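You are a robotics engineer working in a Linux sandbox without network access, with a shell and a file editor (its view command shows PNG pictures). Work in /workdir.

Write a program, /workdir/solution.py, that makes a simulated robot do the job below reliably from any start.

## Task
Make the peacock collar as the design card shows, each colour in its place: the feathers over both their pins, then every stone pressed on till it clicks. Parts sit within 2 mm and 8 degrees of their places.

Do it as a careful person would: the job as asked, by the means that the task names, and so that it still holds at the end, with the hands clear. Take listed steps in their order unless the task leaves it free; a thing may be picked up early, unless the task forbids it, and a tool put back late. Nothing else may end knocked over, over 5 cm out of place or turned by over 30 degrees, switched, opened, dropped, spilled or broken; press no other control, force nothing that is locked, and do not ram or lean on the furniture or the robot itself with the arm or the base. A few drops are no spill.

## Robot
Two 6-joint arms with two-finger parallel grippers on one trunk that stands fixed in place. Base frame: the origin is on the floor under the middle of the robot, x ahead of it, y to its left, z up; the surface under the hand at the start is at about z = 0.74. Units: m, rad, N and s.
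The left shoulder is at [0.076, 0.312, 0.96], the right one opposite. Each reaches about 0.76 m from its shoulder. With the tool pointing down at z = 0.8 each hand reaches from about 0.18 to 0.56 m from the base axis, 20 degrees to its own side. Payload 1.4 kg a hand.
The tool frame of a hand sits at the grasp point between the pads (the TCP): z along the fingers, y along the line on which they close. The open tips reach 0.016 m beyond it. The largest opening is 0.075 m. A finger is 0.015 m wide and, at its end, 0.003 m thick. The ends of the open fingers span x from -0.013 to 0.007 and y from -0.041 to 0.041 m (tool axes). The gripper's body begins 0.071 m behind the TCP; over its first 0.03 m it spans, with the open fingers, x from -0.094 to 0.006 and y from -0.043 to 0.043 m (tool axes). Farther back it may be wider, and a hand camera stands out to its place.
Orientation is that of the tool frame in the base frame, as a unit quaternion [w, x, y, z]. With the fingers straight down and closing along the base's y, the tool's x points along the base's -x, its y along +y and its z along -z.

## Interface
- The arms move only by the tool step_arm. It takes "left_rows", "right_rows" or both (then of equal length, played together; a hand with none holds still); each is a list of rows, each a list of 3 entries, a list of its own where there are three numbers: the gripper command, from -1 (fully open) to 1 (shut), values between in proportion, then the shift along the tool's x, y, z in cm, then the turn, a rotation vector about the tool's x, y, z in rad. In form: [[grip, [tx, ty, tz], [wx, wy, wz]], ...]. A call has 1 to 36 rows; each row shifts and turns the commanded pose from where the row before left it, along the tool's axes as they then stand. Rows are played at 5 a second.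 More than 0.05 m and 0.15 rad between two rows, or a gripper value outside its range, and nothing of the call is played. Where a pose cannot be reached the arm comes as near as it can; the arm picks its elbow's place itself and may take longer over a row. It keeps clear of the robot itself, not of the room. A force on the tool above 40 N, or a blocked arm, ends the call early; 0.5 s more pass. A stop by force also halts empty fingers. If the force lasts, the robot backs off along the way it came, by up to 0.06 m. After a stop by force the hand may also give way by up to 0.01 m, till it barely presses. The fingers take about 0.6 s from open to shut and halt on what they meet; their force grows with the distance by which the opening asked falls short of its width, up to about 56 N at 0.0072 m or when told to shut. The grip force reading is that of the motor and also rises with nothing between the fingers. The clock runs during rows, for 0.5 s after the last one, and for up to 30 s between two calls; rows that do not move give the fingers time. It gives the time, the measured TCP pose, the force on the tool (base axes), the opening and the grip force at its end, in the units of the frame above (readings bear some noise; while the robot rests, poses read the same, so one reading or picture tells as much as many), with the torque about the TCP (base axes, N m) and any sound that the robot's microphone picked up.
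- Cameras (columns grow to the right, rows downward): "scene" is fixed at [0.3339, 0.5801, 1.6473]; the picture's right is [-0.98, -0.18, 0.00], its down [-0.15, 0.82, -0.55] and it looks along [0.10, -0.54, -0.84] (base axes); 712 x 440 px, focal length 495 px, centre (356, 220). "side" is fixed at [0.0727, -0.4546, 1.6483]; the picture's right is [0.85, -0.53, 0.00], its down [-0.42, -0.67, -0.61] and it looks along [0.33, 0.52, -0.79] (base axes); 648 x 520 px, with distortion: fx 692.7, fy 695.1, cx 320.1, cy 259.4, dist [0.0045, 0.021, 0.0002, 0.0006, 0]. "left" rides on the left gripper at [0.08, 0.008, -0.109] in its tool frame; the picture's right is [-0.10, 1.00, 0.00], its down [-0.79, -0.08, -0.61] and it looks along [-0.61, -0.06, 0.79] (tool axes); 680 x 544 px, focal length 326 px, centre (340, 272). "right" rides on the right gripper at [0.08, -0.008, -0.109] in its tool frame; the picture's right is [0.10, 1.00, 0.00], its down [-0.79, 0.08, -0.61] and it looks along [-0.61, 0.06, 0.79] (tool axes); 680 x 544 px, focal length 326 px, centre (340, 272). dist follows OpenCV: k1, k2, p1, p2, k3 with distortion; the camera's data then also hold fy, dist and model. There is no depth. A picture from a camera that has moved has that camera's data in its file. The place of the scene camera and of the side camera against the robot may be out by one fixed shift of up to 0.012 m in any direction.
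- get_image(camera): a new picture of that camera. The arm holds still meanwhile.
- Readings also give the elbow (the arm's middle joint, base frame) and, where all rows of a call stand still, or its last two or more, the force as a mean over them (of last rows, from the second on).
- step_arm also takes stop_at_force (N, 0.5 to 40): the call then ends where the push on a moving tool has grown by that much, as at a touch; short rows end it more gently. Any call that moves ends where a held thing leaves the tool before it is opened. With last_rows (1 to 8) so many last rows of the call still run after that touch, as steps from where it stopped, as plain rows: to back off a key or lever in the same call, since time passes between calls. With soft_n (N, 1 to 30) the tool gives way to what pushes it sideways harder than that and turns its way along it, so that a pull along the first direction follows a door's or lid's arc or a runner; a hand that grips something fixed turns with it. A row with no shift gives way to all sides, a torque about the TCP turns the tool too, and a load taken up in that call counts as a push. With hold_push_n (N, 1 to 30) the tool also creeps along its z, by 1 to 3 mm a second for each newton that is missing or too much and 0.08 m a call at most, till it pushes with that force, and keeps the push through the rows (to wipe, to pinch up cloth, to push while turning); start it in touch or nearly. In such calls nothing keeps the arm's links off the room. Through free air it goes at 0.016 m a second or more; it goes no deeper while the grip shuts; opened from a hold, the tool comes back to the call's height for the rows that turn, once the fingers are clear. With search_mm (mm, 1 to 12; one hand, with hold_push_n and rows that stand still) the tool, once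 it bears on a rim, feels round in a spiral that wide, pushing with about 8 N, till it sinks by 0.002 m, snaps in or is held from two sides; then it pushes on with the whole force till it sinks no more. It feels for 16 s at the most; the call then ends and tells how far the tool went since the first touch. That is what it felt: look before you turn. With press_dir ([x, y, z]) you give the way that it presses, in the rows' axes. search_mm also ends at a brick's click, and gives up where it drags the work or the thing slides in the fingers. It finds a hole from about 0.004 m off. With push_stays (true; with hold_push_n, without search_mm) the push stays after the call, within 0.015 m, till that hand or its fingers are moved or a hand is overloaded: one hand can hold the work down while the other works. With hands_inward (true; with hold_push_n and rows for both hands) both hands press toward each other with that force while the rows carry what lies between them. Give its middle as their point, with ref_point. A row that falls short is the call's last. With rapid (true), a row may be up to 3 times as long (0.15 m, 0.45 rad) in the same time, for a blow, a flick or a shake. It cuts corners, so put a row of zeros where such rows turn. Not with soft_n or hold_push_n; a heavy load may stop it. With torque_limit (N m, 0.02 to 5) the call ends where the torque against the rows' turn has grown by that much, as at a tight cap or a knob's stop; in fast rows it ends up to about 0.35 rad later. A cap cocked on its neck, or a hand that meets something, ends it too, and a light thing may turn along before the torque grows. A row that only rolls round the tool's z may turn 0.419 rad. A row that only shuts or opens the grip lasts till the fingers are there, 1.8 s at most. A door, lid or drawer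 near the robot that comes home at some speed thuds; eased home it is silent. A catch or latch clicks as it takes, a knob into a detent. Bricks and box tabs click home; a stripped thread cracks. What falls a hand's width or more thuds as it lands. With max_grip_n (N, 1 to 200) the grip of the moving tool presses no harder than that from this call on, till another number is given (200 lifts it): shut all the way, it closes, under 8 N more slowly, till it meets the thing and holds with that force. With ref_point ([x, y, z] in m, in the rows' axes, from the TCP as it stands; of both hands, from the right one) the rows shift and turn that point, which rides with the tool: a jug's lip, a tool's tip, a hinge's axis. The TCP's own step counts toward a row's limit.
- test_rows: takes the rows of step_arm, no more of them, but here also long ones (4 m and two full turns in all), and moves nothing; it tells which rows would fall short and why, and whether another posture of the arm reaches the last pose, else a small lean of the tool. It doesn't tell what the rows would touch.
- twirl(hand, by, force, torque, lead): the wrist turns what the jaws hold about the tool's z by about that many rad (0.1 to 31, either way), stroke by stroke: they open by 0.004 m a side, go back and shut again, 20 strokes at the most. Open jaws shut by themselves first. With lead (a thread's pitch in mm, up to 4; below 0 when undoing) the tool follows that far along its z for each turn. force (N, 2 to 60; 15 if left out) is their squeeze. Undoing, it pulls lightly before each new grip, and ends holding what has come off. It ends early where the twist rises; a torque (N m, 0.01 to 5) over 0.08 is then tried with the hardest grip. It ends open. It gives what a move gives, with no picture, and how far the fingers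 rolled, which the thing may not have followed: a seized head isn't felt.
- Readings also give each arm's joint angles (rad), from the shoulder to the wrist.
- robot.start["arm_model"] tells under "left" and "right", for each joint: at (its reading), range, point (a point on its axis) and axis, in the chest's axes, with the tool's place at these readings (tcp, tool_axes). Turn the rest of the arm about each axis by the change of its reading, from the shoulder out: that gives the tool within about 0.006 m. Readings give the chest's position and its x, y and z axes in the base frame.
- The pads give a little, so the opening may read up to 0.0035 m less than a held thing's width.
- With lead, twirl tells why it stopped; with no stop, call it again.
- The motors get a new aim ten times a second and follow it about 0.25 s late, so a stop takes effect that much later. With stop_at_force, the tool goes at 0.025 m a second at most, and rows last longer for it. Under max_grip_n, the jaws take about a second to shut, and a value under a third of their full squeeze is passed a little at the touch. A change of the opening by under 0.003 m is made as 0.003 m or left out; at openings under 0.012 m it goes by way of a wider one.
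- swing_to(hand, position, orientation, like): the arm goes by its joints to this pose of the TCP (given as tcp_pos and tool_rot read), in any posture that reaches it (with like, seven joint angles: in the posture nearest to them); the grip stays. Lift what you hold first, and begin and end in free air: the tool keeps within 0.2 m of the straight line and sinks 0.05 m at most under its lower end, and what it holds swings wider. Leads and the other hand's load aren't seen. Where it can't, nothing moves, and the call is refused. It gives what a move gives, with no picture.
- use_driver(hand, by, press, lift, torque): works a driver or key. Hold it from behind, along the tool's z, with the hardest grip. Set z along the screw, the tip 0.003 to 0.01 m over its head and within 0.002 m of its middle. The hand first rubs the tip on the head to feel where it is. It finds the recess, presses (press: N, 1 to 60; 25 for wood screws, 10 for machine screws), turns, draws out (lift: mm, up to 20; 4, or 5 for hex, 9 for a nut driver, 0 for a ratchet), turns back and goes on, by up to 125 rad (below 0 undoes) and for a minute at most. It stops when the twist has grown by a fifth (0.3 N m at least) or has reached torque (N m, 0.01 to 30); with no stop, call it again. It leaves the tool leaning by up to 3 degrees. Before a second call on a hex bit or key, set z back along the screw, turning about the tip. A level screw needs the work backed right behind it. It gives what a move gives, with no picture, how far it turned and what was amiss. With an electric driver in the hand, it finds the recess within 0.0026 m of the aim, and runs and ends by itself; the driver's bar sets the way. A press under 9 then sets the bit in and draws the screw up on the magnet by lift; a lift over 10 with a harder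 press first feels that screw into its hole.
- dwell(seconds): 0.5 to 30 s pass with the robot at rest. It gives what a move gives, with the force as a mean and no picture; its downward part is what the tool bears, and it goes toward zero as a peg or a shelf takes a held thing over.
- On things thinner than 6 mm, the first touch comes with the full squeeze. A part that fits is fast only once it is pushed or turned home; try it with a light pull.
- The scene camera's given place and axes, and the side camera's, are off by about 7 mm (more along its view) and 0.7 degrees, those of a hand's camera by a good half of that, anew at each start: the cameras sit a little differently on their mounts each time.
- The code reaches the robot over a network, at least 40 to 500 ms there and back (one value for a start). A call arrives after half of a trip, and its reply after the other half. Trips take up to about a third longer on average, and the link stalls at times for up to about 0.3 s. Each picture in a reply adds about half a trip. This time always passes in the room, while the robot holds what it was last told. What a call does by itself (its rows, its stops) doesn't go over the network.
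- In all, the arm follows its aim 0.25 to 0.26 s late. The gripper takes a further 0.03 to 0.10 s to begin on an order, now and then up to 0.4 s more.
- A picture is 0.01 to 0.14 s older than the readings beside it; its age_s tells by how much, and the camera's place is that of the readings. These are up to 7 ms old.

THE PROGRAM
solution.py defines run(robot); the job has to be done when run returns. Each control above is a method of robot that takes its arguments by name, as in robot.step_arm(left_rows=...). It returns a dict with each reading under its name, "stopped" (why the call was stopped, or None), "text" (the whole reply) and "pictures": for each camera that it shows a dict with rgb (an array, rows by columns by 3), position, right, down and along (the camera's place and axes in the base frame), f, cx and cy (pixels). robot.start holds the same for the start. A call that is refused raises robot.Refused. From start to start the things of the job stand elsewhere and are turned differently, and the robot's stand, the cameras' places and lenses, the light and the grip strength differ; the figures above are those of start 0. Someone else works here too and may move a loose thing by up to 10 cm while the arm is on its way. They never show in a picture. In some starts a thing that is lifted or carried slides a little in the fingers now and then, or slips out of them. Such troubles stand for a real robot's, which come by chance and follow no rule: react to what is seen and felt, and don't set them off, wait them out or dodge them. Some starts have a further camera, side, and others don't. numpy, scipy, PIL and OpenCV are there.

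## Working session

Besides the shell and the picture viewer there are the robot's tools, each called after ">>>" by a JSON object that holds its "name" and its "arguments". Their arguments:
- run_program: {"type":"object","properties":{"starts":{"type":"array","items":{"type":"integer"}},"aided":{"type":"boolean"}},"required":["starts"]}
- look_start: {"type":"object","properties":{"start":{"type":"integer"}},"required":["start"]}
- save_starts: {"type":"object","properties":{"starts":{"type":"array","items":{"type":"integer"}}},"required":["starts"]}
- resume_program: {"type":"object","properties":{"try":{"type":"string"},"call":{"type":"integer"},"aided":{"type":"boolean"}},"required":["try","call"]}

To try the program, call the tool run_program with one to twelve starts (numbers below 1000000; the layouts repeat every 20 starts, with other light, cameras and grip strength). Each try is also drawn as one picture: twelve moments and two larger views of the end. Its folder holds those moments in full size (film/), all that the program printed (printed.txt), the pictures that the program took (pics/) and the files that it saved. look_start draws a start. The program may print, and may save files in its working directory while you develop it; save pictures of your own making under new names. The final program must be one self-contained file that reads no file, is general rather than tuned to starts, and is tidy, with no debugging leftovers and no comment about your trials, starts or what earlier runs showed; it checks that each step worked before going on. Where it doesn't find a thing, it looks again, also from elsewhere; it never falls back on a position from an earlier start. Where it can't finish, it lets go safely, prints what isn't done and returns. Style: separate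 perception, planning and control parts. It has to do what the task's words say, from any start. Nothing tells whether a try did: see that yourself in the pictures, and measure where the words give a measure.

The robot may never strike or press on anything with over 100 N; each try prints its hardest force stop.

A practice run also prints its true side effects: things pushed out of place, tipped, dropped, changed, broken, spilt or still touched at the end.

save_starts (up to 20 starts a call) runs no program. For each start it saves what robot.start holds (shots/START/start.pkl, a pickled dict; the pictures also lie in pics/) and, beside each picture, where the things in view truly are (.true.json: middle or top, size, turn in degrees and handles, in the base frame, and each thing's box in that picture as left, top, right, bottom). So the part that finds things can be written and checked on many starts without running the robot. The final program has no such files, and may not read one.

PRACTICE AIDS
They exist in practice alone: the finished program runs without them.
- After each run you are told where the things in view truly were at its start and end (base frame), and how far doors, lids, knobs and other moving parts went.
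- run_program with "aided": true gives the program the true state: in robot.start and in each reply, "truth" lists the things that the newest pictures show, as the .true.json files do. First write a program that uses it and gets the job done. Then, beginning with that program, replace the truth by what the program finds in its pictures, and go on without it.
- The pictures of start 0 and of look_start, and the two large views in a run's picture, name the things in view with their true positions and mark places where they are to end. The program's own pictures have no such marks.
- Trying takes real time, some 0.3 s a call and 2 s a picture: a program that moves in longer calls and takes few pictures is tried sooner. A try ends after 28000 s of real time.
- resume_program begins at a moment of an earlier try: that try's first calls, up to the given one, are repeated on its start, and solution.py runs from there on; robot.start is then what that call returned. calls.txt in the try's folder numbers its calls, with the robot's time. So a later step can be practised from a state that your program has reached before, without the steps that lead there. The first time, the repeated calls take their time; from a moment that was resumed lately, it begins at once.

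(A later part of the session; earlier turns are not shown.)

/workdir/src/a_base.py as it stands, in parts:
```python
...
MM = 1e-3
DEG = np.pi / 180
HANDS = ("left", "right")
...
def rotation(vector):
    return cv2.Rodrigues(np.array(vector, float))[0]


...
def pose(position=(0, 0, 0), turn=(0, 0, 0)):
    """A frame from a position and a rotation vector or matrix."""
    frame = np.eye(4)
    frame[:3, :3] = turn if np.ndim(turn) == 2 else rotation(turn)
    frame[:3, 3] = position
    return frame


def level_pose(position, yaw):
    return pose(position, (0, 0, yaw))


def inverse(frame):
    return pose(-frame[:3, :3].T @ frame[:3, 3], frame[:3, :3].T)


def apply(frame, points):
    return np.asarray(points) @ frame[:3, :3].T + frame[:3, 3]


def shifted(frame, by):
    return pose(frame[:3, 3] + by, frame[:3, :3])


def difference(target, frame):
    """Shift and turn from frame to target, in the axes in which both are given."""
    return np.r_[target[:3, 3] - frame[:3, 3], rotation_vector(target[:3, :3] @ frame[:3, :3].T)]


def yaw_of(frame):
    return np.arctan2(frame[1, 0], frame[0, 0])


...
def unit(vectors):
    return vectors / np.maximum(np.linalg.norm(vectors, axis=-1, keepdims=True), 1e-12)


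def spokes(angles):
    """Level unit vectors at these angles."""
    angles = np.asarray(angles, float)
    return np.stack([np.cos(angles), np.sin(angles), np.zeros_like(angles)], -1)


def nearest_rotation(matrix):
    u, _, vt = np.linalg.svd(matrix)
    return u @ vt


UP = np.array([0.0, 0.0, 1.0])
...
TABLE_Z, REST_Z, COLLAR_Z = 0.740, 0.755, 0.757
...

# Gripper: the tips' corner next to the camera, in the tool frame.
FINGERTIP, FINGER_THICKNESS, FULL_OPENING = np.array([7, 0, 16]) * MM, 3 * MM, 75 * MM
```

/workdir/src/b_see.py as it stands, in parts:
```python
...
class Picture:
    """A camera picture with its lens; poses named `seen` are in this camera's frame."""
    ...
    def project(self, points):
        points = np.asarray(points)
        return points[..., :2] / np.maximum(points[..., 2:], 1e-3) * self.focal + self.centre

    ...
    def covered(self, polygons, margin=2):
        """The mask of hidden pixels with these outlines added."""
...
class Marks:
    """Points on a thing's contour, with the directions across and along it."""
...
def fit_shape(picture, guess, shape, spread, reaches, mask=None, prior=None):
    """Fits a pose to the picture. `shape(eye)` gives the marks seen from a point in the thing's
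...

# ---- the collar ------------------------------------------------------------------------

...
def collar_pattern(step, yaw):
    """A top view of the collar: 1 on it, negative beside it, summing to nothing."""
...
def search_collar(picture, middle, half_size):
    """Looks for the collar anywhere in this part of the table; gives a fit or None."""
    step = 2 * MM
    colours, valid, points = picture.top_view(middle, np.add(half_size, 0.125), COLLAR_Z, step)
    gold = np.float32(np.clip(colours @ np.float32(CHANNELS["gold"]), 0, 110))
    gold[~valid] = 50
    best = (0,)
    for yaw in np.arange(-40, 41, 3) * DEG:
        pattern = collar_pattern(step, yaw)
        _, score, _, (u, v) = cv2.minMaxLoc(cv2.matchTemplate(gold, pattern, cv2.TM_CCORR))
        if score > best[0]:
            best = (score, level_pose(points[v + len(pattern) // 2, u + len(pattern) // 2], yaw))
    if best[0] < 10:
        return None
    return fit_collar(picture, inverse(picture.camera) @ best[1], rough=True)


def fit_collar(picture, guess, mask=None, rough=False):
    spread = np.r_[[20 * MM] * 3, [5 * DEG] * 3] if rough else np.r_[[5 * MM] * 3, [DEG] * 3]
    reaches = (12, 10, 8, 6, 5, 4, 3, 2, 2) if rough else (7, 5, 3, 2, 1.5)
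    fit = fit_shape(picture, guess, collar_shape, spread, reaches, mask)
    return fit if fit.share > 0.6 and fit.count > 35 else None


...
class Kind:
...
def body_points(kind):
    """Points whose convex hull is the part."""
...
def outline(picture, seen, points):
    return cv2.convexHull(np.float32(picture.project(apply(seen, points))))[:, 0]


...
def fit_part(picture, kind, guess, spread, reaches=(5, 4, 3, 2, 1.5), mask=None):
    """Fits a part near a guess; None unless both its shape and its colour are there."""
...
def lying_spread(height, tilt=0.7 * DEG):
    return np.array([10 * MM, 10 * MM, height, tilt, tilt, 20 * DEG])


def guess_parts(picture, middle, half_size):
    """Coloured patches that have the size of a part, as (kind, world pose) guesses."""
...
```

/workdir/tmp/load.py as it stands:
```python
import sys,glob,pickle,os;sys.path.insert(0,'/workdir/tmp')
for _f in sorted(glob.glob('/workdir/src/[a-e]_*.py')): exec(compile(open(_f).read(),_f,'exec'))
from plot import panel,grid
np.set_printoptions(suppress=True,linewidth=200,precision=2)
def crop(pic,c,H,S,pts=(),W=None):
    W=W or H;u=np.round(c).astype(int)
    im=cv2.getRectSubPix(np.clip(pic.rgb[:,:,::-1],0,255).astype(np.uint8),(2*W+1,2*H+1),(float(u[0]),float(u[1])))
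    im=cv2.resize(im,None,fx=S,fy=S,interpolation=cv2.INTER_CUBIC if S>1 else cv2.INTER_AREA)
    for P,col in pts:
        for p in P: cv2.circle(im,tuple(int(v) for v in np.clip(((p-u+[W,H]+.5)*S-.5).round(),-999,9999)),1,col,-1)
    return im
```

```bash
cd /workdir && python3 - <<'E'
import re
s=open('src/a_base.py').read()
s=s[:s.index("# Gripper: the tips' corner")]+'''# Gripper: a finger's far edge as (x, z) and its thickness as (thickness, z), in the tool frame.
FULL_OPENING, FINGER_FRONT, FINGER_END = 75 * MM, 7 * MM, 16 * MM
FINGER_EDGE = np.array([(-3.9, 16), (-15.2, 4), (-24.4, -10), (-34.2, -25), (-56, -58)]) * MM
FINGER_BACK = np.array([(2.6, 16), (4.6, 5), (6.2, -5), (8.9, -15), (15.3, -30), (26, -58)]) * MM
'''
open('src/a_base.py','w').write(s)
s=open('src/b_see.py').read()
s=s.replace('''# ---- the collar ---''','''# ---- the fingers -----------------------------------------------------------------------

def finger_edges(width, side):
    """A finger's inner and outer contour as the hand camera sees them, from the tip on."""
    return (np.c_[FINGER_EDGE[:, 0], np.full(len(FINGER_EDGE), side * width / 2), FINGER_EDGE[:, 1]],
            np.c_[np.full(len(FINGER_BACK), FINGER_FRONT), side * (width / 2 + FINGER_BACK[:, 0]),
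                  FINGER_BACK[:, 1]])


def gripper_outlines(picture, mount, width):
    """What the gripper hides of the picture; `mount` is the camera in the tool frame."""
    shapes = [np.array([(7, -300, -57), (7, 300, -57), (7, 300, -130), (7, -300, -130)]) * MM]
    for side in (-1, 1):
        inner, outer = finger_edges(width, side)
        shapes.append(np.r_[inner[::-1], [(FINGER_FRONT, side * width / 2, FINGER_END)], outer])
    return [picture.project(apply(inverse(mount), shape)) for shape in shapes]


def measure_mount(picture, tool, width):
    """The camera's true pose in the tool frame, from the fingers' contours; None if unclear."""
    given = inverse(tool) @ picture.camera
    points, outward, along = [], [], []
    for side in (-1, 1):
        inner, outer = finger_edges(width, side)
        corner = np.array([FINGER_FRONT, side * width / 2, FINGER_END])
        lines = [(np.r_[[corner], inner[:-1]], (0, -side, 0)), (outer[:-1], (0, side, 0)),
                 ((corner, outer[0]), (1, 0, 0))]
        for line, out in lines:
            for (a, b), part in itertools.product(zip(line, line[1:]), (0.2, 0.4, 0.6, 0.8)):
                points.append(a + part * (b - a) - given[:3, 3])
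                outward.append(out)
                along.append(unit(b - a))
    marks = [Marks(np.array(points), np.array(outward), np.array(along), "dark")]
    fit = fit_shape(picture, pose(turn=given[:3, :3].T), lambda _eye: marks,
                    np.r_[[4 * MM] * 3, [0.3 * DEG] * 3], (16, 14, 12, 10, 8, 6, 5, 4, 3, 2, 2))
    return pose(given[:3, 3]) @ inverse(fit.seen) if fit.share > 0.85 else None


# ---- the collar ---''')
open('src/b_see.py','w').write(s)
E
cat > src/c_model.py <<'E'


# ---- where the hand truly is -------------------------------------------------------------

class Chain:
    """An arm's six joints as the robot's own model gives them."""
    JOINTS = [0, 1, 3, 4, 5, 6]

    def __init__(self, start, hand):
        model = start["arm_model"][hand]
        chest = pose(start["chest position"], nearest_rotation(np.transpose(start["chest axes"])))
        self.start, self.limits, points, axes = (
            np.array(model[key])[self.JOINTS] for key in ("at", "range", "point", "axis"))
        self.points, self.axes = apply(chest, points), unit(axes) @ chest[:3, :3].T
        self.tool = chest @ pose(model["tcp"], nearest_rotation(np.transpose(model["tool_axes"])))

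    def forward(self, angles):
        """The tool's pose, and how it shifts and turns with each joint."""
        frame, axes, points = np.eye(4), [], []
        for point, axis, turn in zip(self.points, self.axes, angles - self.start):
            axes.append(frame[:3, :3] @ axis)
            points.append(apply(frame, point))
            turned = rotation(axis * turn)
            frame = frame @ pose(point - turned @ point, turned)
        frame = frame @ self.tool
        return frame, np.c_[np.cross(axes, frame[:3, 3] - np.array(points)), axes].T


class Calibration:
    """Learns from the hand camera how an arm differs from its readings (a Kalman filter over
    the joints' offsets and sag, the camera's mount and the collar's place)."""
    OFFSET, SAG, MOUNT, COLLAR = slice(0, 6), slice(6, 12), slice(12, 18), slice(18, 22)
    SPREAD = np.r_[[0.03] * 6, [0.05] * 6, [0.7 * MM] * 3, [0.3 * DEG] * 3, 0.1, 0.1, 2 * MM, 1]
    DRIFT = np.r_[[0.0002] * 6, [0] * 12, 0.1 * MM, 0.1 * MM, 0, 0.0005]
    PLAY = np.r_[[0.0012] * 6, [0.3 * MM] * 3]  # of joints and hand, from picture to picture
    HAND_MASS_AT = np.array([-0.044, 0, -0.12])

    def __init__(self, chain, mount):
        self.chain, self.mount = chain, mount
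        self.state = np.zeros(len(self.SPREAD))
        self.state[self.COLLAR][2] = COLLAR_Z
        self.covariance = np.diag(self.SPREAD ** 2)

    @property
    def collar(self):
        return self._collar(self.state)

    def _collar(self, state):
        return level_pose(state[self.COLLAR][:3], state[self.COLLAR][3])

    def _tool(self, angles, state):
        frame, slopes = self.chain.forward(angles)
        load = slopes[2] + np.cross(slopes[3:].T, frame[:3, :3] @ self.HAND_MASS_AT)[:, 2]
        frame, slopes = self.chain.forward(angles + state[self.OFFSET] - state[self.SAG] * load)
        return frame @ pose(state[self.MOUNT][:3], state[self.MOUNT][3:]), slopes

    def tool(self, angles):
        return self._tool(angles, self.state)[0]

    def solve(self, target, near, margin=0.05):
        """The readings at which the tool truly is at this pose; None if out of reach."""
        angles = np.array(near)
        for _ in range(40):
            frame, slopes = self._tool(angles, self.state)
            step = np.linalg.solve(slopes, difference(target, frame))
            angles += step * min(1, 0.4 / max(abs(step).max(), 1e-9))
            angles[2] = max(angles[2], 0.4)  # keeps the elbow bent the same way
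            if abs(step).max() < 1e-5:
                low, high = self.chain.limits.T
                return angles if np.all((angles > low + margin) & (angles < high - margin)) else None
        return None

    def restart_collar(self, collar):
        """Takes the collar to be somewhere near this pose, whatever was known before."""
        for index, value in zip((18, 19, 21), (*collar[:2, 3], yaw_of(collar))):
            self.state[index] = value
            self.covariance[index] = self.covariance[:, index] = 0
            self.covariance[index, index] = self.SPREAD[index] ** 2

    def learn(self, angles, collar=None, resting=()):
        """Takes in one picture's fit of the collar, and those of parts that lie on their rests."""
        size = len(self.state)

        def weight(fit, floor):
            covariance = np.linalg.inv(fit.information + 1e-3 * np.eye(6)) * 4 + np.diag(floor ** 2)
            return covariance

        floor = np.r_[[0.1 * MM] * 3, [0.05 * DEG] * 3]
        collar_weight = collar and np.linalg.cholesky(np.linalg.inv(weight(collar, floor))).T
        rest_spreads = [np.sqrt(np.diag(weight(fit, 4 * floor)))[2:5] for fit in resting]

        def misses(values):
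            state, play = values[:size], values[size:]
            camera = shifted(self._tool(angles + play[:6], state)[0], play[6:]) @ self.mount
            rows = []
            if collar:
                rows.append(collar_weight @ difference(
                    inverse(self._collar(state)) @ camera @ collar.seen, np.eye(4)))
            for fit, spread in zip(resting, rest_spreads):
                part = camera @ fit.seen
                height = part[2, 3] - state[self.COLLAR][2] - (REST_Z - COLLAR_Z)
                rows.append(np.r_[height, part[2, 1], part[2, 0]] / spread)
            return np.concatenate(rows)

        prior = np.r_[self.state, 0 * self.PLAY]
        covariance = block_diag(self.covariance + np.diag(self.DRIFT ** 2), np.diag(self.PLAY ** 2))
        values = prior
        for _ in range(3):
            here = misses(values)
            slopes = np.transpose([(misses(values + step) - here) / 1e-6
                                   for step in 1e-6 * np.eye(len(values))])
            gain = covariance @ slopes.T @ np.linalg.inv(
                slopes @ covariance @ slopes.T + np.eye(len(here)))
            values = prior - gain @ (here + slopes @ (prior - values))
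            if abs(values - prior).max() < 0.003:
                break
        covariance = (covariance - gain @ slopes @ covariance)[:size, :size]
        self.state, self.covariance = values[:size], (covariance + covariance.T) / 2
E
cat > src/d_control.py <<'E'


# ======================================================================================
# Control
# ======================================================================================

def tool_axes(yaw, pitch):
    """Fingers down, leaning forward by `pitch`; the camera looks along `yaw`."""
    return rotation((0, 0, yaw)) @ rotation((0, -pitch, 0)) @ np.diag([-1.0, 1, -1])


def quaternion(frame):
    x, y, z, w = Rotation.from_matrix(frame[:3, :3]).as_quat()
    return [w, x, y, z]


class Unreachable(Exception):
    pass


class Arm:
    """One arm with its gripper and camera.

    The joints trail their commands by their friction. So each joint is commanded ahead by its
    lag, and each move ends with all joints running the same way as at the last time."""
    LAG = np.array([4, 20, 16, 8, 8, 7]) * 1e-3
    RUN_UP = np.array([12, 8, 8, 12, 18, 18]) * 1e-3
    STEP, TURN_STEP = 0.03, 0.12        # the most of one row

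    def __init__(self, robot, hand):
        self.robot, self.hand = robot, hand
        self.side = 1 if hand == "left" else -1
        self.chain = Chain(robot.start, hand)
        self.reply = robot.start
        self.command = self.chain.start.copy()
        self.heading = np.ones(6)
        self.lags = {1: self.LAG.copy(), -1: self.LAG.copy()}
        self.opening = FULL_OPENING
        picture = Picture(robot.start["pictures"][hand])
        tool = self.chain.forward(self.command)[0]
        self.calibration = Calibration(self.chain, measure_mount(picture, tool, FULL_OPENING))

    @property
    def angles(self):
        return np.array(self.reply[f"{self.hand}_joint angles"])[Chain.JOINTS]

    @property
    def width(self):
        return self.reply[f"{self.hand}_gripper_width"]

    @property
    def tool(self):
        return self.calibration.tool(self.angles)

    def look(self):
        self.reply = self.robot.get_image(camera=self.hand)
        picture = Picture(self.reply["pictures"][self.hand])
        picture.camera = self.tool @ self.calibration.mount
        picture.hidden = picture.covered(
            gripper_outlines(picture, self.calibration.mount, self.width))
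        return picture

    def solve(self, target, near=None):
        angles = self.calibration.solve(target, self.angles if near is None else near)
        if angles is None:
            raise Unreachable(f"the {self.hand} hand does not reach {target[:3, 3].round(3)}")
        return angles

    def play(self, commands, **options):
        """Plays joint commands as rows; gives whether all were played."""
        grip = float(np.clip(1 - 2 * self.opening / FULL_OPENING, -1, 1))
        rows, before, frame = [], self.command, self.chain.forward(self.command)[0]
        for command in commands:
            change = difference(self.chain.forward(command)[0], frame)
            count = 1 + int(max(np.linalg.norm(change[:3]) / 0.046, np.linalg.norm(change[3:]) / 0.14))
            for angles in np.linspace(before, command, count + 1)[1:]:
                following = self.chain.forward(angles)[0]
                step = difference(inverse(frame) @ following, np.eye(4))
                rows.append([grip, (100 * step[:3]).tolist(), step[3:].tolist()])
                frame = following
            before = command
        self.command = before
        for first in range(0, len(rows), 36):
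            self.reply = self.robot.step_arm(**{f"{self.hand}_rows": rows[first:first + 36]}, **options)
            if self.reply["stopped"] or "out of reach" in self.reply["text"]:
                note("STOP", self.reply["stopped"], self.reply["text"])  # dev
                return False
        return True

    def lag(self):
        return np.where(self.heading > 0, self.lags[1], -self.lags[-1])

    def follow(self, path, **options):
        """Takes the joints' readings along this path."""
        commands, before = [], self.angles
        for angles in path:
            change = angles - before
            self.heading = np.where(abs(change) > 1e-3, np.sign(change), self.heading)
            commands.append(angles + self.lag())
            before = angles
        return self.play(commands + commands[-1:], **options)

    def line(self, begin, target, step=STEP):
        """A joint path that takes the tool straight from the readings `begin` to a pose."""
        frame, path = self.calibration.tool(begin), [begin]
        change = difference(target, frame)
        count = 1 + int(max(np.linalg.norm(change[:3]) / step,
                            np.linalg.norm(change[3:]) / self.TURN_STEP))
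        for part in np.linspace(0, 1, count + 1)[1:]:
            between = pose(frame[:3, 3] + part * change[:3],
                           rotation(part * change[3:]) @ frame[:3, :3])
            path.append(self.solve(between, path[-1]))
        return path[1:]

    def landing(self, target, height, step=0.008):
        """A joint path straight down onto a pose from this far above it, after a run-up."""
        above = self.solve(shifted(target, height * UP))
        descent = self.line(above, target, step)
        heading = np.sign(descent[-1] - above)
        heading[[0, 4, 5]] = 1
        for angles in descent:
            angles[[0, 4, 5]] = descent[-1][[0, 4, 5]]
        above[[0, 4, 5]] = descent[-1][[0, 4, 5]]
        run_up = above - heading * self.RUN_UP
        return [run_up - heading * 2e-3, run_up, above] + descent

    def move(self, target, clearance=None, height=0.012, free=True):
        """Goes to a pose from above, crossing with the tool no lower than `clearance`."""
        landing = self.landing(target, height)
        path, here, there = [self.angles], self.tool, self.calibration.tool(landing[0])
        level = max(there[2, 3], clearance or 0)
        if here[2, 3] < level - 0.003:
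            path += self.line(path[-1], shifted(here, (min(level, here[2, 3] + 0.06) - here[2, 3]) * UP))
        path += self.line(path[-1], shifted(there, (level - there[2, 3]) * UP))
        if level > there[2, 3] + 0.003:
            path += self.line(path[-1], there)
        done = self.follow(path[1:-1] + landing)
        if done and free:
            self.learn_lags()
        note("  move", self.hand, "dq", (self.angles - landing[-1]) * 1e3, "dx", difference(self.tool, target)[:3] * 1e3, "lag", self.lag() * 1e3)  # dev
        return done

    def learn_lags(self):
        trailing = np.clip(self.heading * (self.command - self.angles), 0, 2.5 * self.LAG)
        for sign, lags in self.lags.items():
            lags += 0.25 * (self.heading == sign) * (trailing - lags)

    def set_fingers(self, opening, **options):
        self.opening = opening
        return self.play([self.command], **options)

    def synchronise(self):
        """After a call that was cut short: makes the commanded pose known again."""
        angles = self.angles
        frame = self.chain.forward(angles)[0]
        self.reply = self.robot.swing_to(hand=self.hand, position=frame[:3, 3].tolist(),
                                         orientation=quaternion(frame),
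                                         like=np.insert(angles, 2, 0).tolist())
        self.command = angles
E
sed -i 's/^from scipy.ndimage import.*/from scipy.linalg import block_diag\n&\nfrom scipy.spatial.transform import Rotation/' src/a_base.py
cat > tmp/dev.py <<'E'


# ---- dev ----
import pickle as _pickle, time as _time, traceback as _tb
np.set_printoptions(suppress=True, linewidth=200, precision=1)
_LOG = []
_F = None
def note(*a):
    global _F
    if _F is None: _F = open('notes.txt', 'w')
    print('[%d]' % len(_LOG), *a, file=_F, flush=True)
def keep(**k): _LOG[-1].setdefault('keep', {}).update(k)
class _Proxy:
    def __init__(s, r): s._r = r; s.start = r.start; s.Refused = r.Refused
    def __getattr__(s, n):
        f = getattr(s._r, n)
        def call(**k):
            r = f(**k); _LOG.append(dict(name=n, args=k, r={a: b for a, b in r.items() if a != 'pictures'}))
            if r.get('pictures'): _LOG[-1]['pic'] = {c: {a: b for a, b in p.items() if a != 'rgb'} for c, p in r['pictures'].items()}
            return r
        return call
_run = run
def run(robot):
    try: _run(_Proxy(robot))
    except Exception: note(_tb.format_exc()); print(_tb.format_exc()[-600:])
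    finally: _pickle.dump(_LOG, open('log.pkl', 'wb'))
E
cat > build.sh <<'E'
#!/bin/bash
# build.sh [final | experiment file]
cd /workdir
if [ "$1" = final ]; then cat src/[a-f]_*.py | grep -v '# dev$' > solution.py
elif [ -n "$1" ]; then cat src/[a-e]_*.py $1 tmp/dev.py > solution.py
else cat src/[a-f]_*.py tmp/dev.py > solution.py; fi
python3 -m py_compile solution.py; rm -rf __pycache__
E
chmod +x build.sh
cat > tmp/t1.py <<'E'
exec(open('/workdir/tmp/load.py').read())
import time
for s in range(20):
    r=pickle.load(open(f'shots/{s}/start.pkl','rb'));o=[]
    for h in HANDS:
        pic=Picture(r['pictures'][h]);ch=Chain(r,h);T=ch.forward(ch.start)[0];m=measure_mount(pic,T,0.075)
        o.append(None if m is None else m[:3,3]*1e3)
        pic.camera=T@m;pic.hidden=pic.covered(gripper_outlines(pic,m,0.075));t=time.time()
        f=search_collar(pic,(0.42,0),(0.14,0.14))
        o.append(f and ((pic.camera@f.seen)[:3,3]*1e3,round(yaw_of(pic.camera@f.seen)/DEG),round(f.share,2),f.count))
    pic=Picture(r['pictures']['scene']);f=search_collar(pic,(0.42,0),(0.14,0.14))
    print(s,*o,'scene',f and ((pic.camera@f.seen)[:3,3]*1e3,round(yaw_of(pic.camera@f.seen)/DEG)),round(time.time()-t,2))
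E
python3 tmp/t1.py | sed 's/array//g;s/np.float64//g'
```

```text
0 [  89.33    6.99 -113.25] (([498.63,  52.37, 743.12]), 0, (0.97), 383) [  78.26   -4.52 -103.39] (([479.15,  36.73, 751.79]), 2, (1.0), 165) scene (([515.31,  27.73, 771.13]), 1) 0.27
1 [  77.53   10.09 -106.89] (([506.36,  -6.17, 743.24]), 2, (0.97), 294) [  81.11   -9.69 -109.03] (([494.24,  -9.37, 753.62]), 28, (0.68), 279) scene (([509.88, -27.42, 759.49]), 0) 0.26
2 [  78.04    3.99 -105.56] (([497.53, -52.25, 771.93]), -4, (0.99), 299) [  83.22   -8.74 -108.77] (([518.46, -20.  , 773.65]), -7, (0.98), 300) scene (([510.64, -18.93, 766.91]), 0) 0.27
3 [  77.62    3.17 -107.47] (([396.6 ,  28.66, 760.31]), 2, (1.0), 418) [  77.12   -7.84 -102.31] (([378.57,  37.3 , 755.49]), 3, (0.99), 422) scene (([390.67,  49.24, 758.27]), 0) 0.27
4 [  80.99    9.06 -111.46] (([398.06, -75.22, 763.43]), 0, (0.99), 415) [  79.95  -11.41 -107.32] (([394.82, -66.56, 756.03]), -2, (0.99), 420) scene (([401.42, -82.85, 758.79]), 0) 0.27
5 [  77.75   10.98 -100.87] (([383.7 , -65.85, 755.34]), -3, (0.99), 416) [  80.23   -6.62 -113.8 ] (([393.1 , -56.92, 760.93]), 2, (1.0), 417) scene (([391.4 , -80.9 , 775.88]), 0) 0.26
6 [  77.82   10.6  -109.87] (([391.87, -14.15, 755.85]), -1, (0.99), 423) [  79.97   -6.29 -106.74] (([407.04, -15.41, 758.4 ]), -2, (0.99), 423) scene (([398.81,   1.59, 761.27]), 0) 0.26
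7 [  76.23    7.83 -106.88] (([367.82,  90.62, 748.98]), -5, (0.99), 419) [  83.32   -4.62 -111.48] (([389.86, 108.77, 771.94]), 1, (0.92), 362) scene (([409.91,  81.3 , 771.27]), 0) 0.26
8 [  85.17   10.36 -108.  ] (([ 388.66, -125.07,  761.89]), -2, (0.97), 414) [  79.61   -9.14 -109.95] (([ 417.33, -138.35,  750.92]), -24, (0.76), 275) scene (([ 385.64, -115.57,  755.2 ]), 0) 0.26
9 [  84.87    7.97 -116.26] (([438.46, -66.65, 754.94]), -2, (0.97), 115) [ 78.48  -9.88 -97.15] (([456.42, -56.29, 765.27]), 1, (0.99), 421) scene (([439.23, -60.91, 735.03]), -1) 0.26
10 [  79.24    7.07 -106.27] (([395.88, -25.03, 762.3 ]), 0, (0.99), 405) [  82.49   -5.81 -110.71] (([382.67, -19.48, 751.91]), 0, (0.99), 424) scene (([401.28, -28.87, 759.48]), 0) 0.26
11 [  80.66    8.39 -105.67] (([439.7 ,  10.62, 741.86]), -1, (0.99), 358) [  76.57   -4.93 -108.23] (([439.86,  13.76, 765.45]), 2, (0.98), 379) scene (([442.5 , -34.27, 758.65]), 0) 0.26
12 [  84.01    7.24 -109.73] None [  84.41  -10.02 -115.84] (([498.58, -44.02, 746.9 ]), 6, (0.96), 311) scene (([545.44, -76.87, 756.87]), 0) 0.26
13 [  74.87    4.03 -107.33] (([436.18, -58.27, 748.91]), -1, (0.99), 390) [  81.13   -5.4  -112.92] (([446.81, -75.1 , 750.2 ]), -1, (0.99), 421) scene (([443.82, -72.28, 764.13]), 0) 0.26
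14 [  76.66    9.59 -108.28] (([450.75, -32.11, 768.08]), 2, (0.94), 343) [  81.27   -6.64 -109.13] (([449.14,  -2.97, 765.22]), 0, (0.99), 411) scene (([453.77, -14.05, 762.66]), -1) 0.26
15 [  86.64    4.49 -113.8 ] (([488.03,  -6.36, 745.55]), 0, (0.98), 394) [  76.27   -2.66 -104.52] (([478.68,  -1.33, 762.02]), 2, (0.99), 191) scene (([495.64, -69.71, 756.13]), -1) 0.26
16 [  73.06    8.84 -106.08] (([392.27,  35.56, 754.74]), 0, (0.99), 415) [  84.11  -10.4  -110.16] (([385.35,  44.67, 759.  ]), 7, (0.99), 407) scene (([400.63,  37.46, 768.15]), 0) 0.26
17 [  80.51   10.22 -106.23] (([435.84, -65.28, 750.72]), -2, (0.99), 404) [  81.53   -7.94 -108.76] (([443.66, -69.14, 752.86]), 1, (0.96), 407) scene (([441.66, -83.28, 764.18]), 0) 0.26
18 [  78.79    3.99 -109.53] (([397.94, -22.47, 760.94]), 0, (0.99), 413) [  75.39   -5.73 -108.33] (([401.98, -22.6 , 756.99]), -4, (0.98), 416) scene (([401.67, -10.84, 765.23]), 1) 0.26
19 [  85.03   11.31 -114.16] (([515.35,   2.89, 743.06]), 2, (0.96), 270) [  84.97  -11.28 -112.37] (([483.95,  -6.57, 750.57]), 3, (0.98), 396) scene (([501.8 , -24.11, 751.53]), 0) 0.26
```

```bash
cd /workdir && python3 - <<'E'
s=open('src/b_see.py').read()
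a=s.index("    best = (0,)\n");b=s.index("def fit_collar")
s=s[:a]+'''    scores, guesses = [], []
    for yaw in np.arange(-42, 43, 3) * DEG:
        pattern = collar_pattern(step, yaw)
        _, score, _, (u, v) = cv2.minMaxLoc(cv2.matchTemplate(gold, pattern, cv2.TM_CCORR))
        scores.append(score)
        guesses.append(level_pose(points[v + len(pattern) // 2, u + len(pattern) // 2], yaw))
    fits = [fit_collar(picture, inverse(picture.camera) @ guess, rough=True)
            for k, guess in enumerate(guesses) if scores[k] >= max(10, *scores[max(k - 2, 0):k + 3])]
    fits = [fit for fit in fits if fit and fit.share > 0.85 and fit.count > 150]
    return max(fits, key=lambda fit: fit.count, default=None)


'''+s[b:]
s+='''

def find_parts(picture, middle, half_size):
    """The parts that lie in this part of the table, as (kind, fit), the clearest first."""
    found = []
    for kind, guess in guess_parts(picture, middle, half_size):
        fit = fit_part(picture, kind, inverse(picture.camera) @ guess, lying_spread(4 * MM),
                       (9, 7, 5, 4, 3, 2, 1.5))
        if fit:
            found.append((kind, fit))
    parts = []
    for kind, fit in sorted(found, key=lambda part: -part[1].share):
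        if all(np.linalg.norm(fit.seen[:3, 3] - other.seen[:3, 3]) > 16 * MM for _, other in parts):
            parts.append((kind, fit))
    return parts
'''
open('src/b_see.py','w').write(s)
E
cat > src/e_plan.py <<'E'


def viewpoint(arm, aim, distance, yaw=0.0, pitch=0.1):
    """A pose in reach from which the camera has `aim` clear of the fingers."""
    spot = arm.calibration.mount[:3, 3] + distance * np.array([-np.sin(0.26), 0, np.cos(0.26)])
    for lean in np.arange(pitch, 1.0, 0.1):
        axes = tool_axes(yaw, lean)
        target = pose(aim - axes @ spot, axes)
        angles = arm.calibration.solve(shifted(target, 0.02 * UP), arm.angles, margin=0.12)
        if angles is not None and angles[2] > 0.8:
            return target
    raise Unreachable(f"the {arm.hand} camera cannot be turned to {np.round(aim, 3)}")
E
cat > tmp/x1.py <<'E'


def rel(a, b):
    d = difference(inverse(a) @ b, np.eye(4)); return np.r_[d[:3] / MM, d[3:] / DEG]
def see(arm, rough=False, mask=None):
    pic = arm.look(); cal = arm.calibration
    fit = fit_collar(pic, inverse(pic.camera) @ cal.collar, rough=rough)
    if fit:
        note('collar', round(fit.share, 2), fit.count, 'innov', rel(cal.collar, pic.camera @ fit.seen))
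        cal.learn(arm.angles, fit); pic.camera = arm.tool @ cal.mount
        note('   post', rel(cal.collar, pic.camera @ fit.seen))
    else: note('no collar')
    return pic, fit
def survey(arm):
    cal = arm.calibration; s = arm.side
    arm.move(viewpoint(arm, (0.43, 0, COLLAR_Z), 0.33, -0.2 * s))
    pic = arm.look(); fit = search_collar(pic, (0.45, 0), (0.14, 0.16))
    cal.restart_collar(pic.camera @ fit.seen); cal.learn(arm.angles, fit)
    for off, d, yaw, pitch in (((-0.03, 0, 0), 0.24, 0, 0.45), ((-0.02, 0.03 * s, 0), 0.2, -1.2 * s, 0.1), ((-0.05, 0, 0), 0.19, 0.1 * s, 0.1)):
        arm.move(viewpoint(arm, apply(cal.collar, off), d, yaw, pitch)); see(arm, True)
    c = cal.collar
    for x, z, p in ((-0.04, 1.02, 0.9), (0, 0.96, 1.1)):
        arm.move(pose((c[0, 3] + x, c[1, 3] + 0.08 * s, z), tool_axes(-0.2 * s, p))); arm.look()
    mid = apply(c, (0, 0.25 * s, 0))
    arm.move(viewpoint(arm, mid, 0.3, 0, 0.2)); pic, fit = see(arm, True)
    parts = find_parts(pic, mid[:2], (0.2, 0.16))
    for k, f in parts: note(k, round(f.share, 2), f.count, rel(np.eye(4), pic.camera @ f.seen))
    cal.learn(arm.angles, None, [f for k, f in parts if k.is_feather]); pic.camera = arm.tool @ cal.mount
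    note('state', cal.state * 1e3)
    return [(k, pic.camera @ f.seen) for k, f in parts]
def grasp(kind, pitch, yaw=0):
    R = tool_axes(yaw, pitch)
    corner = np.array([FINGER_FRONT, 0, FINGER_END])
    if kind.is_feather: at = np.array([FEATHER_WAIST - 4.5 * MM, 0, -0.5 * MM])
    else: at = rotation((0, 0, yaw)) @ np.array([-5 * MM, 0, 1 * MM])
    return pose(at - R @ corner, R)
def pick(arm, kind, where, pitch):
    cal = arm.calibration; G = grasp(kind, pitch)
    if not kind.is_feather: where = pose(where[:3, 3])
    arm.opening = kind.width + 20 * MM
    arm.move(shifted(where @ G, 0.03 * UP), clearance=0.83)
    pic = arm.look(); parts = find_parts(pic, where[:2, 3], (0.1, 0.1))
    for k, f in parts: note(k, round(f.share, 2), f.count, rel(np.eye(4), pic.camera @ f.seen))
    cal.learn(arm.angles, None, [f for k, f in parts if k.is_feather]); pic.camera = arm.tool @ cal.mount
    w = min((pic.camera @ f.seen for k, f in parts if k == kind), key=lambda w: np.linalg.norm(w[:3, 3] - where[:3, 3]))
    where = level_pose([*w[:2, 3], cal.collar[2, 3] + REST_Z - COLLAR_Z], yaw_of(w) * kind.is_feather)
    arm.move(where @ G, height=0.018)
    pic = arm.look(); f = fit_part(pic, kind, inverse(pic.camera) @ where, lying_spread(2 * MM))
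    if f: note('before grip', round(f.share, 2), f.count, rel(inverse(G), cal.mount @ f.seen), rel(where, pic.camera @ f.seen))
    arm.set_fingers(0); note('width', arm.width, arm.reply[arm.hand + '_gripper_force'])
    held = inverse(arm.tool) @ where
    def measure(tag):
        pic = arm.look(); f = fit_part(pic, kind, inverse(cal.mount) @ held, np.r_[3 * MM, 3 * MM, 1 * MM, 2 * DEG, 2 * DEG, 5 * DEG], (9, 7, 5, 4, 3, 2, 1.5))
        note(tag, f and (round(f.share, 2), f.count, rel(inverse(G), cal.mount @ f.seen)))
        return cal.mount @ f.seen if f else held
    held = measure('gripped')
    arm.follow(arm.line(arm.angles, shifted(arm.tool, 0.035 * UP), 0.012))
    return measure('lifted')
def place(arm, kind, held, slot, top):
    cal = arm.calibration
    def both(tag):
        nonlocal held
        pic = arm.look()
        f = fit_part(pic, kind, inverse(cal.mount) @ held, np.r_[2 * MM, 2 * MM, 1 * MM, 2 * DEG, 2 * DEG, 5 * DEG], (7, 5, 4, 3, 2, 1.5))
        if f: note('   slid', rel(held, cal.mount @ f.seen), round(f.share, 2), f.count); held = cal.mount @ f.seen
        mask = pic.covered([outline(pic, inverse(cal.mount) @ held, body_points(kind))] + [outline(pic, inverse(pic.camera) @ cal.collar @ s, body_points(k)) for k, s in PLACED])
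        c = fit_collar(pic, inverse(pic.camera) @ cal.collar, mask)
        note(tag, round(c.share, 2), c.count, 'innov', rel(cal.collar, pic.camera @ c.seen), '\n     PART-SLOT', rel(cal.mount @ c.seen @ slot, held), 'F', arm.reply[arm.hand + '_ft_force'])
        return arm.tool @ cal.mount @ c.seen, c
    arm.move(shifted(cal.collar @ slot, (top + 0.008) * UP) @ inverse(held), clearance=0.815)
    collar, c = both('hover'); cal.learn(arm.angles, c); collar = arm.tool @ cal.mount @ c.seen
    for attempt in range(3):
        arm.move(shifted(collar @ slot, -1 * MM * UP) @ inverse(held), height=top + 0.008, free=False)
        note(arm.reply['text'][-200:] if 'sound' in arm.reply['text'] else '')
        now, c = both('down')
        if (inverse(now @ slot) @ arm.tool @ held)[2, 3] < top - 2.5 * MM: break
    return held
def release(arm, kind):
    arm.set_fingers(kind.width + 5 * MM); arm.look()
    arm.follow(arm.line(arm.angles, shifted(arm.tool, 0.035 * UP), 0.012)); arm.look()
PLACED = []
def run(robot):
    L, R = Arm(robot, 'left'), Arm(robot, 'right')
    R.move(pose((0.25, -0.42, 0.93), tool_axes(-0.4, 0.1)))
    stock = survey(L); cal = L.calibration
    k, w = next(p for p in stock if p[0] == Kind('feather', 'green'))
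    held = pick(L, k, w, 0.15)
    a = RAY_ANGLES[3]; slot = level_pose(spokes(a) * STUD_RADIUS, a + np.pi)
    place(L, k, held, slot, STUD_HEIGHT); release(L, k); PLACED.append((k, slot))
    k, w = next(p for p in stock if p[0] == Kind('stone', 'blue'))
    held = pick(L, k, w, 0.18)
    slot = level_pose(spokes(a) * STUD_RADIUS + FEATHER_HEIGHT * UP, -0.4)
    held = place(L, k, held, slot, 5 * MM)
    for n in (8, 14, 20, 26):
        L.play([L.command] * 5, hold_push_n=n); note(n, L.reply['text']); L.look()
    L.opening = 0.022; L.play([L.command]); L.look()
    L.robot.step_arm(left_rows=[[0.4, [0, 0, -1.5], [0, 0, 0]]] * 4); L.look()
    L.synchronise(); note(L.reply['text'], (L.angles - L.command) * 1e3)
    L.move(viewpoint(L, apply(cal.collar, (-0.08, 0, 0)), 0.18)); L.look()
E
./build.sh tmp/x1.py
```

```text
(no output)
```

>>> {"name": "run_program", "arguments": {"starts": [3], "aided": true}}

```text
start 3: the program ran to its end; ended at 7 s after 3 calls; force stops 0; side effects: none; picture: runs/007_start3/film.png
truly, at the start (base frame, m): large feather drop middle [0.283, -0.187, 0.758], turned -176.0 degrees; feather drop middle [0.44, 0.276, 0.758], turned 178.0 degrees; feather drop middle [0.433, -0.274, 0.758], turned -176.0 degrees; feather drop middle [0.443, 0.381, 0.758], turned 178.0 degrees; feather drop middle [0.426, -0.17, 0.758], turned -176.0 degrees; feather drop middle [0.439, 0.225, 0.758], turned 178.0 degrees; feather drop middle [0.436, -0.325, 0.758], turned -176.0 degrees; feather drop middle [0.442, 0.33, 0.758], turned 178.0 degrees; feather drop middle [0.429, -0.221, 0.758], turned -176.0 degrees; snap stone middle [0.344, 0.28, 0.76], turned 88.0 degrees; snap stone middle [0.288, 0.232, 0.76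], turned 88.0 degrees; snap stone middle [0.337, -0.279, 0.76], turned 94.0 degrees; snap stone middle [0.29, 0.327, 0.76], turned 88.0 degrees; snap stone middle [0.285, -0.332, 0.76], turned 94.0 degrees; snap stone middle [0.343, 0.23, 0.76], turned 88.0 degrees; snap stone middle [0.279, -0.238, 0.76], turned 94.0 degrees
truly, at the end (base frame, m): large feather drop middle [0.283, -0.187, 0.758], turned -176.0 degrees; feather drop middle [0.44, 0.276, 0.758], turned 178.0 degrees; feather drop middle [0.433, -0.274, 0.758], turned -176.0 degrees; feather drop middle [0.443, 0.381, 0.758], turned 178.0 degrees; feather drop middle [0.426, -0.17, 0.758], turned -176.0 degrees; feather drop middle [0.439, 0.225, 0.758], turned 178.0 degrees; feather drop middle [0.436, -0.325, 0.758], turned -176.0 degrees; feather drop middle [0.442, 0.33, 0.758], turned 178.0 degrees; feather drop middle [0.429, -0.221, 0.758], turned -176.0 degrees; snap stone middle [0.344, 0.28, 0.76], turned 88.0 degrees; snap stone middle [0.288, 0.232, 0.76], turned 88.0 degrees; snap stone middle [0.337, -0.279, 0.76], turned 94.0 degrees; snap stone middle [0.29, 0.327, 0.76], turned 88.0 degrees; snap stone middle [0.285, -0.332, 0.76], turned 94.0 degrees; snap stone middle [0.343, 0.23, 0.76], turned 88.0 degrees; snap stone middle [0.279, -0.238, 0.76], turned 94.0 degrees
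 cal = L.calibration
  File "solution.py", line 862, in survey
    pic = arm.look(); fit = search_collar(pic, (0.45, 0), (0.14, 0.16))
  File "solution.py", line 732, in look
    picture.camera = self.tool @ self.calibration.mount
                     ^^^^^^^^^
  File "solution.py", line 727, in tool
    return self.calibration.tool(self.angles)
                                 ^^^^^^^^^^^
  File "solution.py", line 719, in angles
    return np.array(self.reply[f"{self.hand}_joint angles"])[Chain.JOINTS]
                    ~~~~~~~~~~^^^^^^^^^^^^^^^^^^^^^^^^^^^^^
KeyError: 'left_joint angles'
```

```bash
cd /workdir && python3 - <<'E'
import pickle
L=pickle.load(open('runs/007_start3/log.pkl','rb'))
print({k:v for k,v in L[-1]['r'].items() if k!='truth'}, L[-1]['pic'])
E
cat runs/007_start3/notes.txt | head -5; sed -i 's/        self.reply = self.robot.get_image(camera=self.hand)\n//' src/d_control.py; python3 - <<'E'
s=open('/workdir/src/d_control.py').read()
s=s.replace('''        self.reply = self.robot.get_image(camera=self.hand)
        picture = Picture(self.reply["pictures"][self.hand])
''','''        picture = Picture(self.robot.get_image(camera=self.hand)["pictures"][self.hand])
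''')
open('/workdir/src/d_control.py','w').write(s)
E
./build.sh tmp/x1.py
```

```text
{'stopped': None, 'text': 'taken', 'taken': ''} {'left': {'position': array([0.2824, 0.036 , 1.0529]), 'right': array([0.2938, 0.9556, 0.0236]), 'down': array([ 0.6286, -0.2118,  0.7484]), 'along': array([ 0.7201, -0.2051, -0.6629]), 'f': 325.8, 'cx': 340.0, 'cy': 272.0, 'age_s': 0.049}}
[1]   move right dq [ 1.4 12.6  7.1 -1.3 -1.2  2.7] dx [-1.5  1.7 -4.2] lag [ 3.7 16.9 14.2 -7.7  8.3  6.3]
[2]   move left dq [-0.7 -3.5  9.8  6.5 -1.1 -1.9] dx [-2.6  2.6 -1. ] lag [  4.2 -19.1  13.6  -9.6   8.3   7.5]
[3] Traceback (most recent call last):
  File "solution.py", line 968, in run
    try: _run(_Proxy(robot))
```

>>> {"name": "run_program", "arguments": {"starts": [3], "aided": true}}

```text
start 3: the program ran to its end; ended at 52 s after 35 calls; force stops 0; side effects: none; picture: runs/008_start3/film.png
truly, at the start (base frame, m): large feather drop middle [0.283, -0.187, 0.758], turned -176.0 degrees; feather drop middle [0.44, 0.276, 0.758], turned 178.0 degrees; feather drop middle [0.433, -0.274, 0.758], turned -176.0 degrees; feather drop middle [0.443, 0.381, 0.758], turned 178.0 degrees; feather drop middle [0.426, -0.17, 0.758], turned -176.0 degrees; feather drop middle [0.439, 0.225, 0.758], turned 178.0 degrees; feather drop middle [0.436, -0.325, 0.758], turned -176.0 degrees; feather drop middle [0.442, 0.33, 0.758], turned 178.0 degrees; feather drop middle [0.429, -0.221, 0.758], turned -176.0 degrees; snap stone middle [0.344, 0.28, 0.76], turned 88.0 degrees; snap stone middle [0.288, 0.232, 0.76], turned 88.0 degrees; snap stone middle [0.337, -0.279, 0.76], turned 94.0 degrees; snap stone middle [0.29, 0.327, 0.76], turned 88.0 degrees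; snap stone middle [0.285, -0.332, 0.76], turned 94.0 degrees; snap stone middle [0.343, 0.23, 0.76], turned 88.0 degrees; snap stone middle [0.279, -0.238, 0.76], turned 94.0 degrees
truly, at the end (base frame, m): large feather drop middle [0.283, -0.187, 0.758], turned -176.0 degrees; feather drop middle [0.44, 0.276, 0.758], turned 178.0 degrees; feather drop middle [0.433, -0.274, 0.758], turned -176.0 degrees; feather drop middle [0.443, 0.381, 0.758], turned 178.0 degrees; feather drop middle [0.426, -0.17, 0.758], turned -176.0 degrees; feather drop middle [0.309, 0.075, 0.762], turned 156.0 degrees; feather drop middle [0.436, -0.325, 0.758], turned -176.0 degrees; feather drop middle [0.442, 0.33, 0.758], turned 178.0 degrees; feather drop middle [0.429, -0.221, 0.758], turned -176.0 degrees; snap stone middle [0.344, 0.28, 0.76], turned 88.0 degrees; snap stone middle [0.288, 0.232, 0.76], turned 88.0 degrees; snap stone middle [0.337, -0.279, 0.76], turned 94.0 degrees; snap stone middle [0.29, 0.327, 0.76], turned 88.0 degrees; snap stone middle [0.285, -0.332, 0.76], turned 94.0 degrees; snap stone middle [0.343, 0.23, 0.76], turned 88.0 degrees; snap stone middle [0.279, -0.238, 0.76], turned 94.0 degrees
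solution.py", line 967, in run
    try: _run(_Proxy(robot))
         ~~~~^^^^^^^^^^^^^^^
  File "solution.py", line 935, in run
    held = pick(L, k, w, 0.18)
  File "solution.py", line 888, in pick
    cal.learn(arm.angles, None, [f for k, f in parts if k.is_feather]); pic.camera = arm.tool @ cal.mount
    ~~~~~~~~~^^^^^^^^^^^^^^^^^^^^^^^^^^^^^^^^^^^^^^^^^^^^^^^^^^^^^^^^^
  File "solution.py", line 665, in learn
    here = misses(values)
  File "solution.py", line 659, in misses
    return np.concatenate(rows)
           ~~~~~~~~~~~~~~^^^^^^
ValueError: need at least one array to concatenate
```

```bash
cd /workdir && cat runs/008_start3/notes.txt | head -80; ls runs/008_start3/pics | grep png | tr '\n' ' '; cat tmp/mo.py
```

```text
[1]   move right dq [ 1.4 10.6  9.1 -4.3 -1.2  5.7] dx [-1.3  1.7 -4.3] lag [ 3.7 17.4 13.7 -6.9  8.3  5.6]
[2]   move left dq [-0.7 -3.5  6.8  6.5  0.9  2.1] dx [-1.9  2.2 -0.3] lag [  4.2 -19.1  14.3  -9.6   7.8   6.5]
[4]   move left dq [ 1.6  8.6  4.4  3.1 -4.  -2.1] dx [-2.9  1.4 -4.5] lag [  3.8  17.9  13.2 -10.4   8.8   7. ]
[5] collar 0.98 408 innov [-0.6 -0.2 -0.7 -0.3  0.1 -0. ]
[5]    post [-0.2 -0.3 -0.1 -0.1  0.   0. ]
[6]   move left dq [-1.2  2.8  8.9  1.5 -0.5  2.4] dx [-2.6  2.5 -3. ] lag [  4.1  17.2  11.  -10.8   8.9   6.4]
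[7] collar 0.99 345 innov [-3.   1.  -1.9  0.6  0.5 -0.2]
[7]    post [-1.1  0.1 -0.9  0.1  0.2 -0.2]
[8]   move left dq [-0.3 -2.5 11.1 -6.5  2.8  0.2] dx [-1.   1.5 -1.6] lag [ 4.2 17.8  8.2 -9.2  8.2  6.4]
[9] collar 0.98 376 innov [-1.8 -0.4 -0.8  0.2  0.2 -0.1]
[9]    post [-1.  -0.2 -0.6  0.1  0.1 -0. ]
[10]   move left dq [-2.2 12.2 -1.1  3.9 -2.8  2.6] dx [ 0.3 -0.  -4.1] lag [  4.7  14.8   8.5 -10.1   8.9   5.7]
[12]   move left dq [-1.4  8.7 -5.9  7.2 -0.7 -1.6] dx [ 0.6  0.2 -2. ] lag [  5.   12.6  10.  -11.9   9.1   6.1]
[14]   move left dq [ 0.8  1.6  3.1 -1.8 -3.8  1.3] dx [-0.5 -0.9 -1.2] lag [  4.8  12.2   9.2 -11.5  10.    5.8]
[15] collar 0.99 237 innov [-1.3  3.  -4.8  0.6  0.4 -0. ]
[15]    post [-0.6  1.1 -1.8  0.3  0.1 -0. ]
[15] green feather 1.0 92 [423.9 232.9 757.1  -0.1   0.2  -1.1]
[15] green feather 1.0 92 [424.8 283.2 757.9   0.1   0.3  -1.1]
[15] green stone 1.0 38 [340.3 287.1 754.9   0.   -0.1   3.2]
[15] teal feather 1.0 92 [427.7 386.8 757.8   0.2   0.1  -1.2]
[15] blue stone 1.0 38 [339.2 237.4 754.9   0.   -0.   -4.1]
[15] purple feather 1.0 92 [426.1 336.4 758.3   0.3   0.2  -1.3]
[15] orange stone 1.0 38 [341.5 332.  755.3   0.    0.   -4.9]
[15] teal stone 0.83 25 [318.2 382.6 754.4  -0.2  -0.3   7.7]
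[15] state [ -3.  -21.1  -6.8  11.3  29.  -27.9   0.   59.   34.2  38.7  -4.6  -0.    0.1   0.1  -0.2  -0.7  -7.8   0.7 397.6  40.9 757.6   5.9]
[16]   move left dq [ 1.3 -2.8  6.6 -4.4  2.1 -4. ] dx [-1.   0.2 -0.4] lag [  4.5  12.9   7.6 -10.4   9.5   6.8]
[17] green feather 1.0 92 [423.6 231.6 756.1   0.1   0.8  -1.1]
[17] green feather 1.0 84 [424.7 281.5 756.5   0.4   0.8  -0.9]
[18]   move left dq [ 1.4  0.1 -1.3  4.8  2.4 -2.4] dx [-0.7  0.1  0.3] lag [  4.2  12.9   7.9 -11.6   8.9   7.4]
[19] before grip 1.0 92 [ 0.5 -0.7 -0.4 -0.1  0.5  0.1] [-0.2 -0.6 -0.2  0.1  0.7 -0.1]
[20] width 0.0255 60.0
[21] gripped (np.float64(1.0), 92, array([ 0.5,  0.1,  0.3,  0.1,  0.8, -1.2]))
[23] lifted (np.float64(1.0), 92, array([ 0.5,  0.1,  0.4,  0.1,  0.9, -1.2]))
[24]   move left dq [-1.9 -1.4  3.5 -0.1  0.2 -0.5] dx [-0.4  1.2 -0.2] lag [  4.6  13.2   7.1 -11.6   8.9   7.5]
[25]    slid [ 0.1 -0.  -0.1 -0.  -0.1  0. ] 1.0 92
[25] hover 0.96 192 innov [ 0.  -1.3  2.1 -0.3 -0.   0. ] 
     PART-SLOT [-1.3  2.2 16.8  0.3  0.1  0.1] F [0.4, 0.6, 1.1]
[26]   move left dq [  4.  -36.5 -11.1  49.2   5.5   0.5] dx [-0.9  0.3 13.2] lag [  4.6  13.2   7.1 -11.6   8.9   7.5]
[26] 
[27]    slid [-0.   0.   0.1  0.1  0.1  0. ] 1.0 92
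[27] down 0.95 186 innov [-0.5 -0.7 -0.7 -0.1  0.1  0. ] 
     PART-SLOT [-0.8  0.2 13.7  0.4  0.  -0.2] F [-0.3, 1.3, 13.2]
[28]   move left dq [  4.6 -13.7   4.9  12.1   2.7   5. ] dx [-2.6  0.7  3.3] lag [  4.6  13.2   7.1 -11.6   8.9   7.5]
[28] 
[29]    slid [-0.2  0.   0.1 -0.1  0.6  0. ] 0.98 90
[29] down 0.95 156 innov [-0.1 -0.9  0.1 -0.1  0.1  0.1] 
     PART-SLOT [-3.1 -0.1  3.   0.1  0.7  0. ] F [0.7, 1.1, 7.2]
[34]   move left dq [-1.  -2.8  5.1  1.1 -3.5  0.7] dx [-1.9  0.1 -0.2] lag [  4.9  13.9   5.8 -11.8   9.7   7.3]
[35] blue stone 1.0 38 [283.3 237.4 755.8   0.1  -0.1   0.8]
[35] green stone 0.96 64 [340.9 286.8 753.   -0.1   0.    2. ]
[35] blue stone 0.85 57 [340.3 236.1 752.   -0.   -0.4  -2.5]
[35] orange stone 0.82 55 [342.7 332.9 752.3   0.9  -0.5  -7. ]
[35] orange stone 0.7 47 [285.7 332.2 755.6   0.5  -0.8   9.4]
[35] Traceback (most recent call last):
  File "solution.py", line 967, in run
    try: _run(_Proxy(robot))
         ~~~~^^^^^^^^^^^^^^^
  File "solution.py", line 935, in run
    held = pick(L, k, w, 0.18)
  File "solution.py", line 888, in pick
    cal.learn(arm.angles, None, [f for k, f in parts if k.is_feather]); pic.camera = arm.tool @ cal.mount
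    ~~~~~~~~~^^^^^^^^^^^^^^^^^^^^^^^^^^^^^^^^^^^^^^^^^^^^^^^^^^^^^^^^^
  File "solution.py", line 665, in learn
    here = misses(values)
  File "solution.py", line 659, in misses
    return np.concatenate(rows)
           ~~~~~~~~~~~~~~^^^^^^
ValueError: need at least one array to concatenate

000_left.png 000_right.png 000_scene.png 000_side.png 004_left.png 006_left.png 009_left.png 011_left.png 014_left.png 016_left.png 019_left.png 021_left.png 024_left.png 026_left.png 028_left.png 031_left.png 033_left.png 035_left.png 038_left.png 040_left.png 043_left.png import sys,cv2,numpy as np
# usage: mo.py out cols scale crop(x0,y0,x1,y1|-) files
out,cols,sc,crop=sys.argv[1],int(sys.argv[2]),float(sys.argv[3]),sys.argv[4]
ims=[]
for f in sys.argv[5:]:
    im=cv2.imread(f)
    if crop!='-':
        x0,y0,x1,y1=map(int,crop.split(','));im=im[y0:y1,x0:x1]
    im=cv2.resize(im,None,fx=sc,fy=sc,interpolation=cv2.INTER_CUBIC if sc>1 else cv2.INTER_AREA)
    cv2.putText(im,f.split('/')[-1][:-4],(3,14),0,0.5,(0,255,255),1)
    ims.append(im)
H=max(i.shape[0] for i in ims);W=max(i.shape[1] for i in ims)
ims=[cv2.copyMakeBorder(i,0,H-i.shape[0],0,W-i.shape[1],0) for i in ims]
while len(ims)%cols: ims.append(np.zeros_like(ims[0]))
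cv2.imwrite(out,np.vstack([np.hstack(ims[i:i+cols]) for i in range(0,len(ims),cols)]))
```

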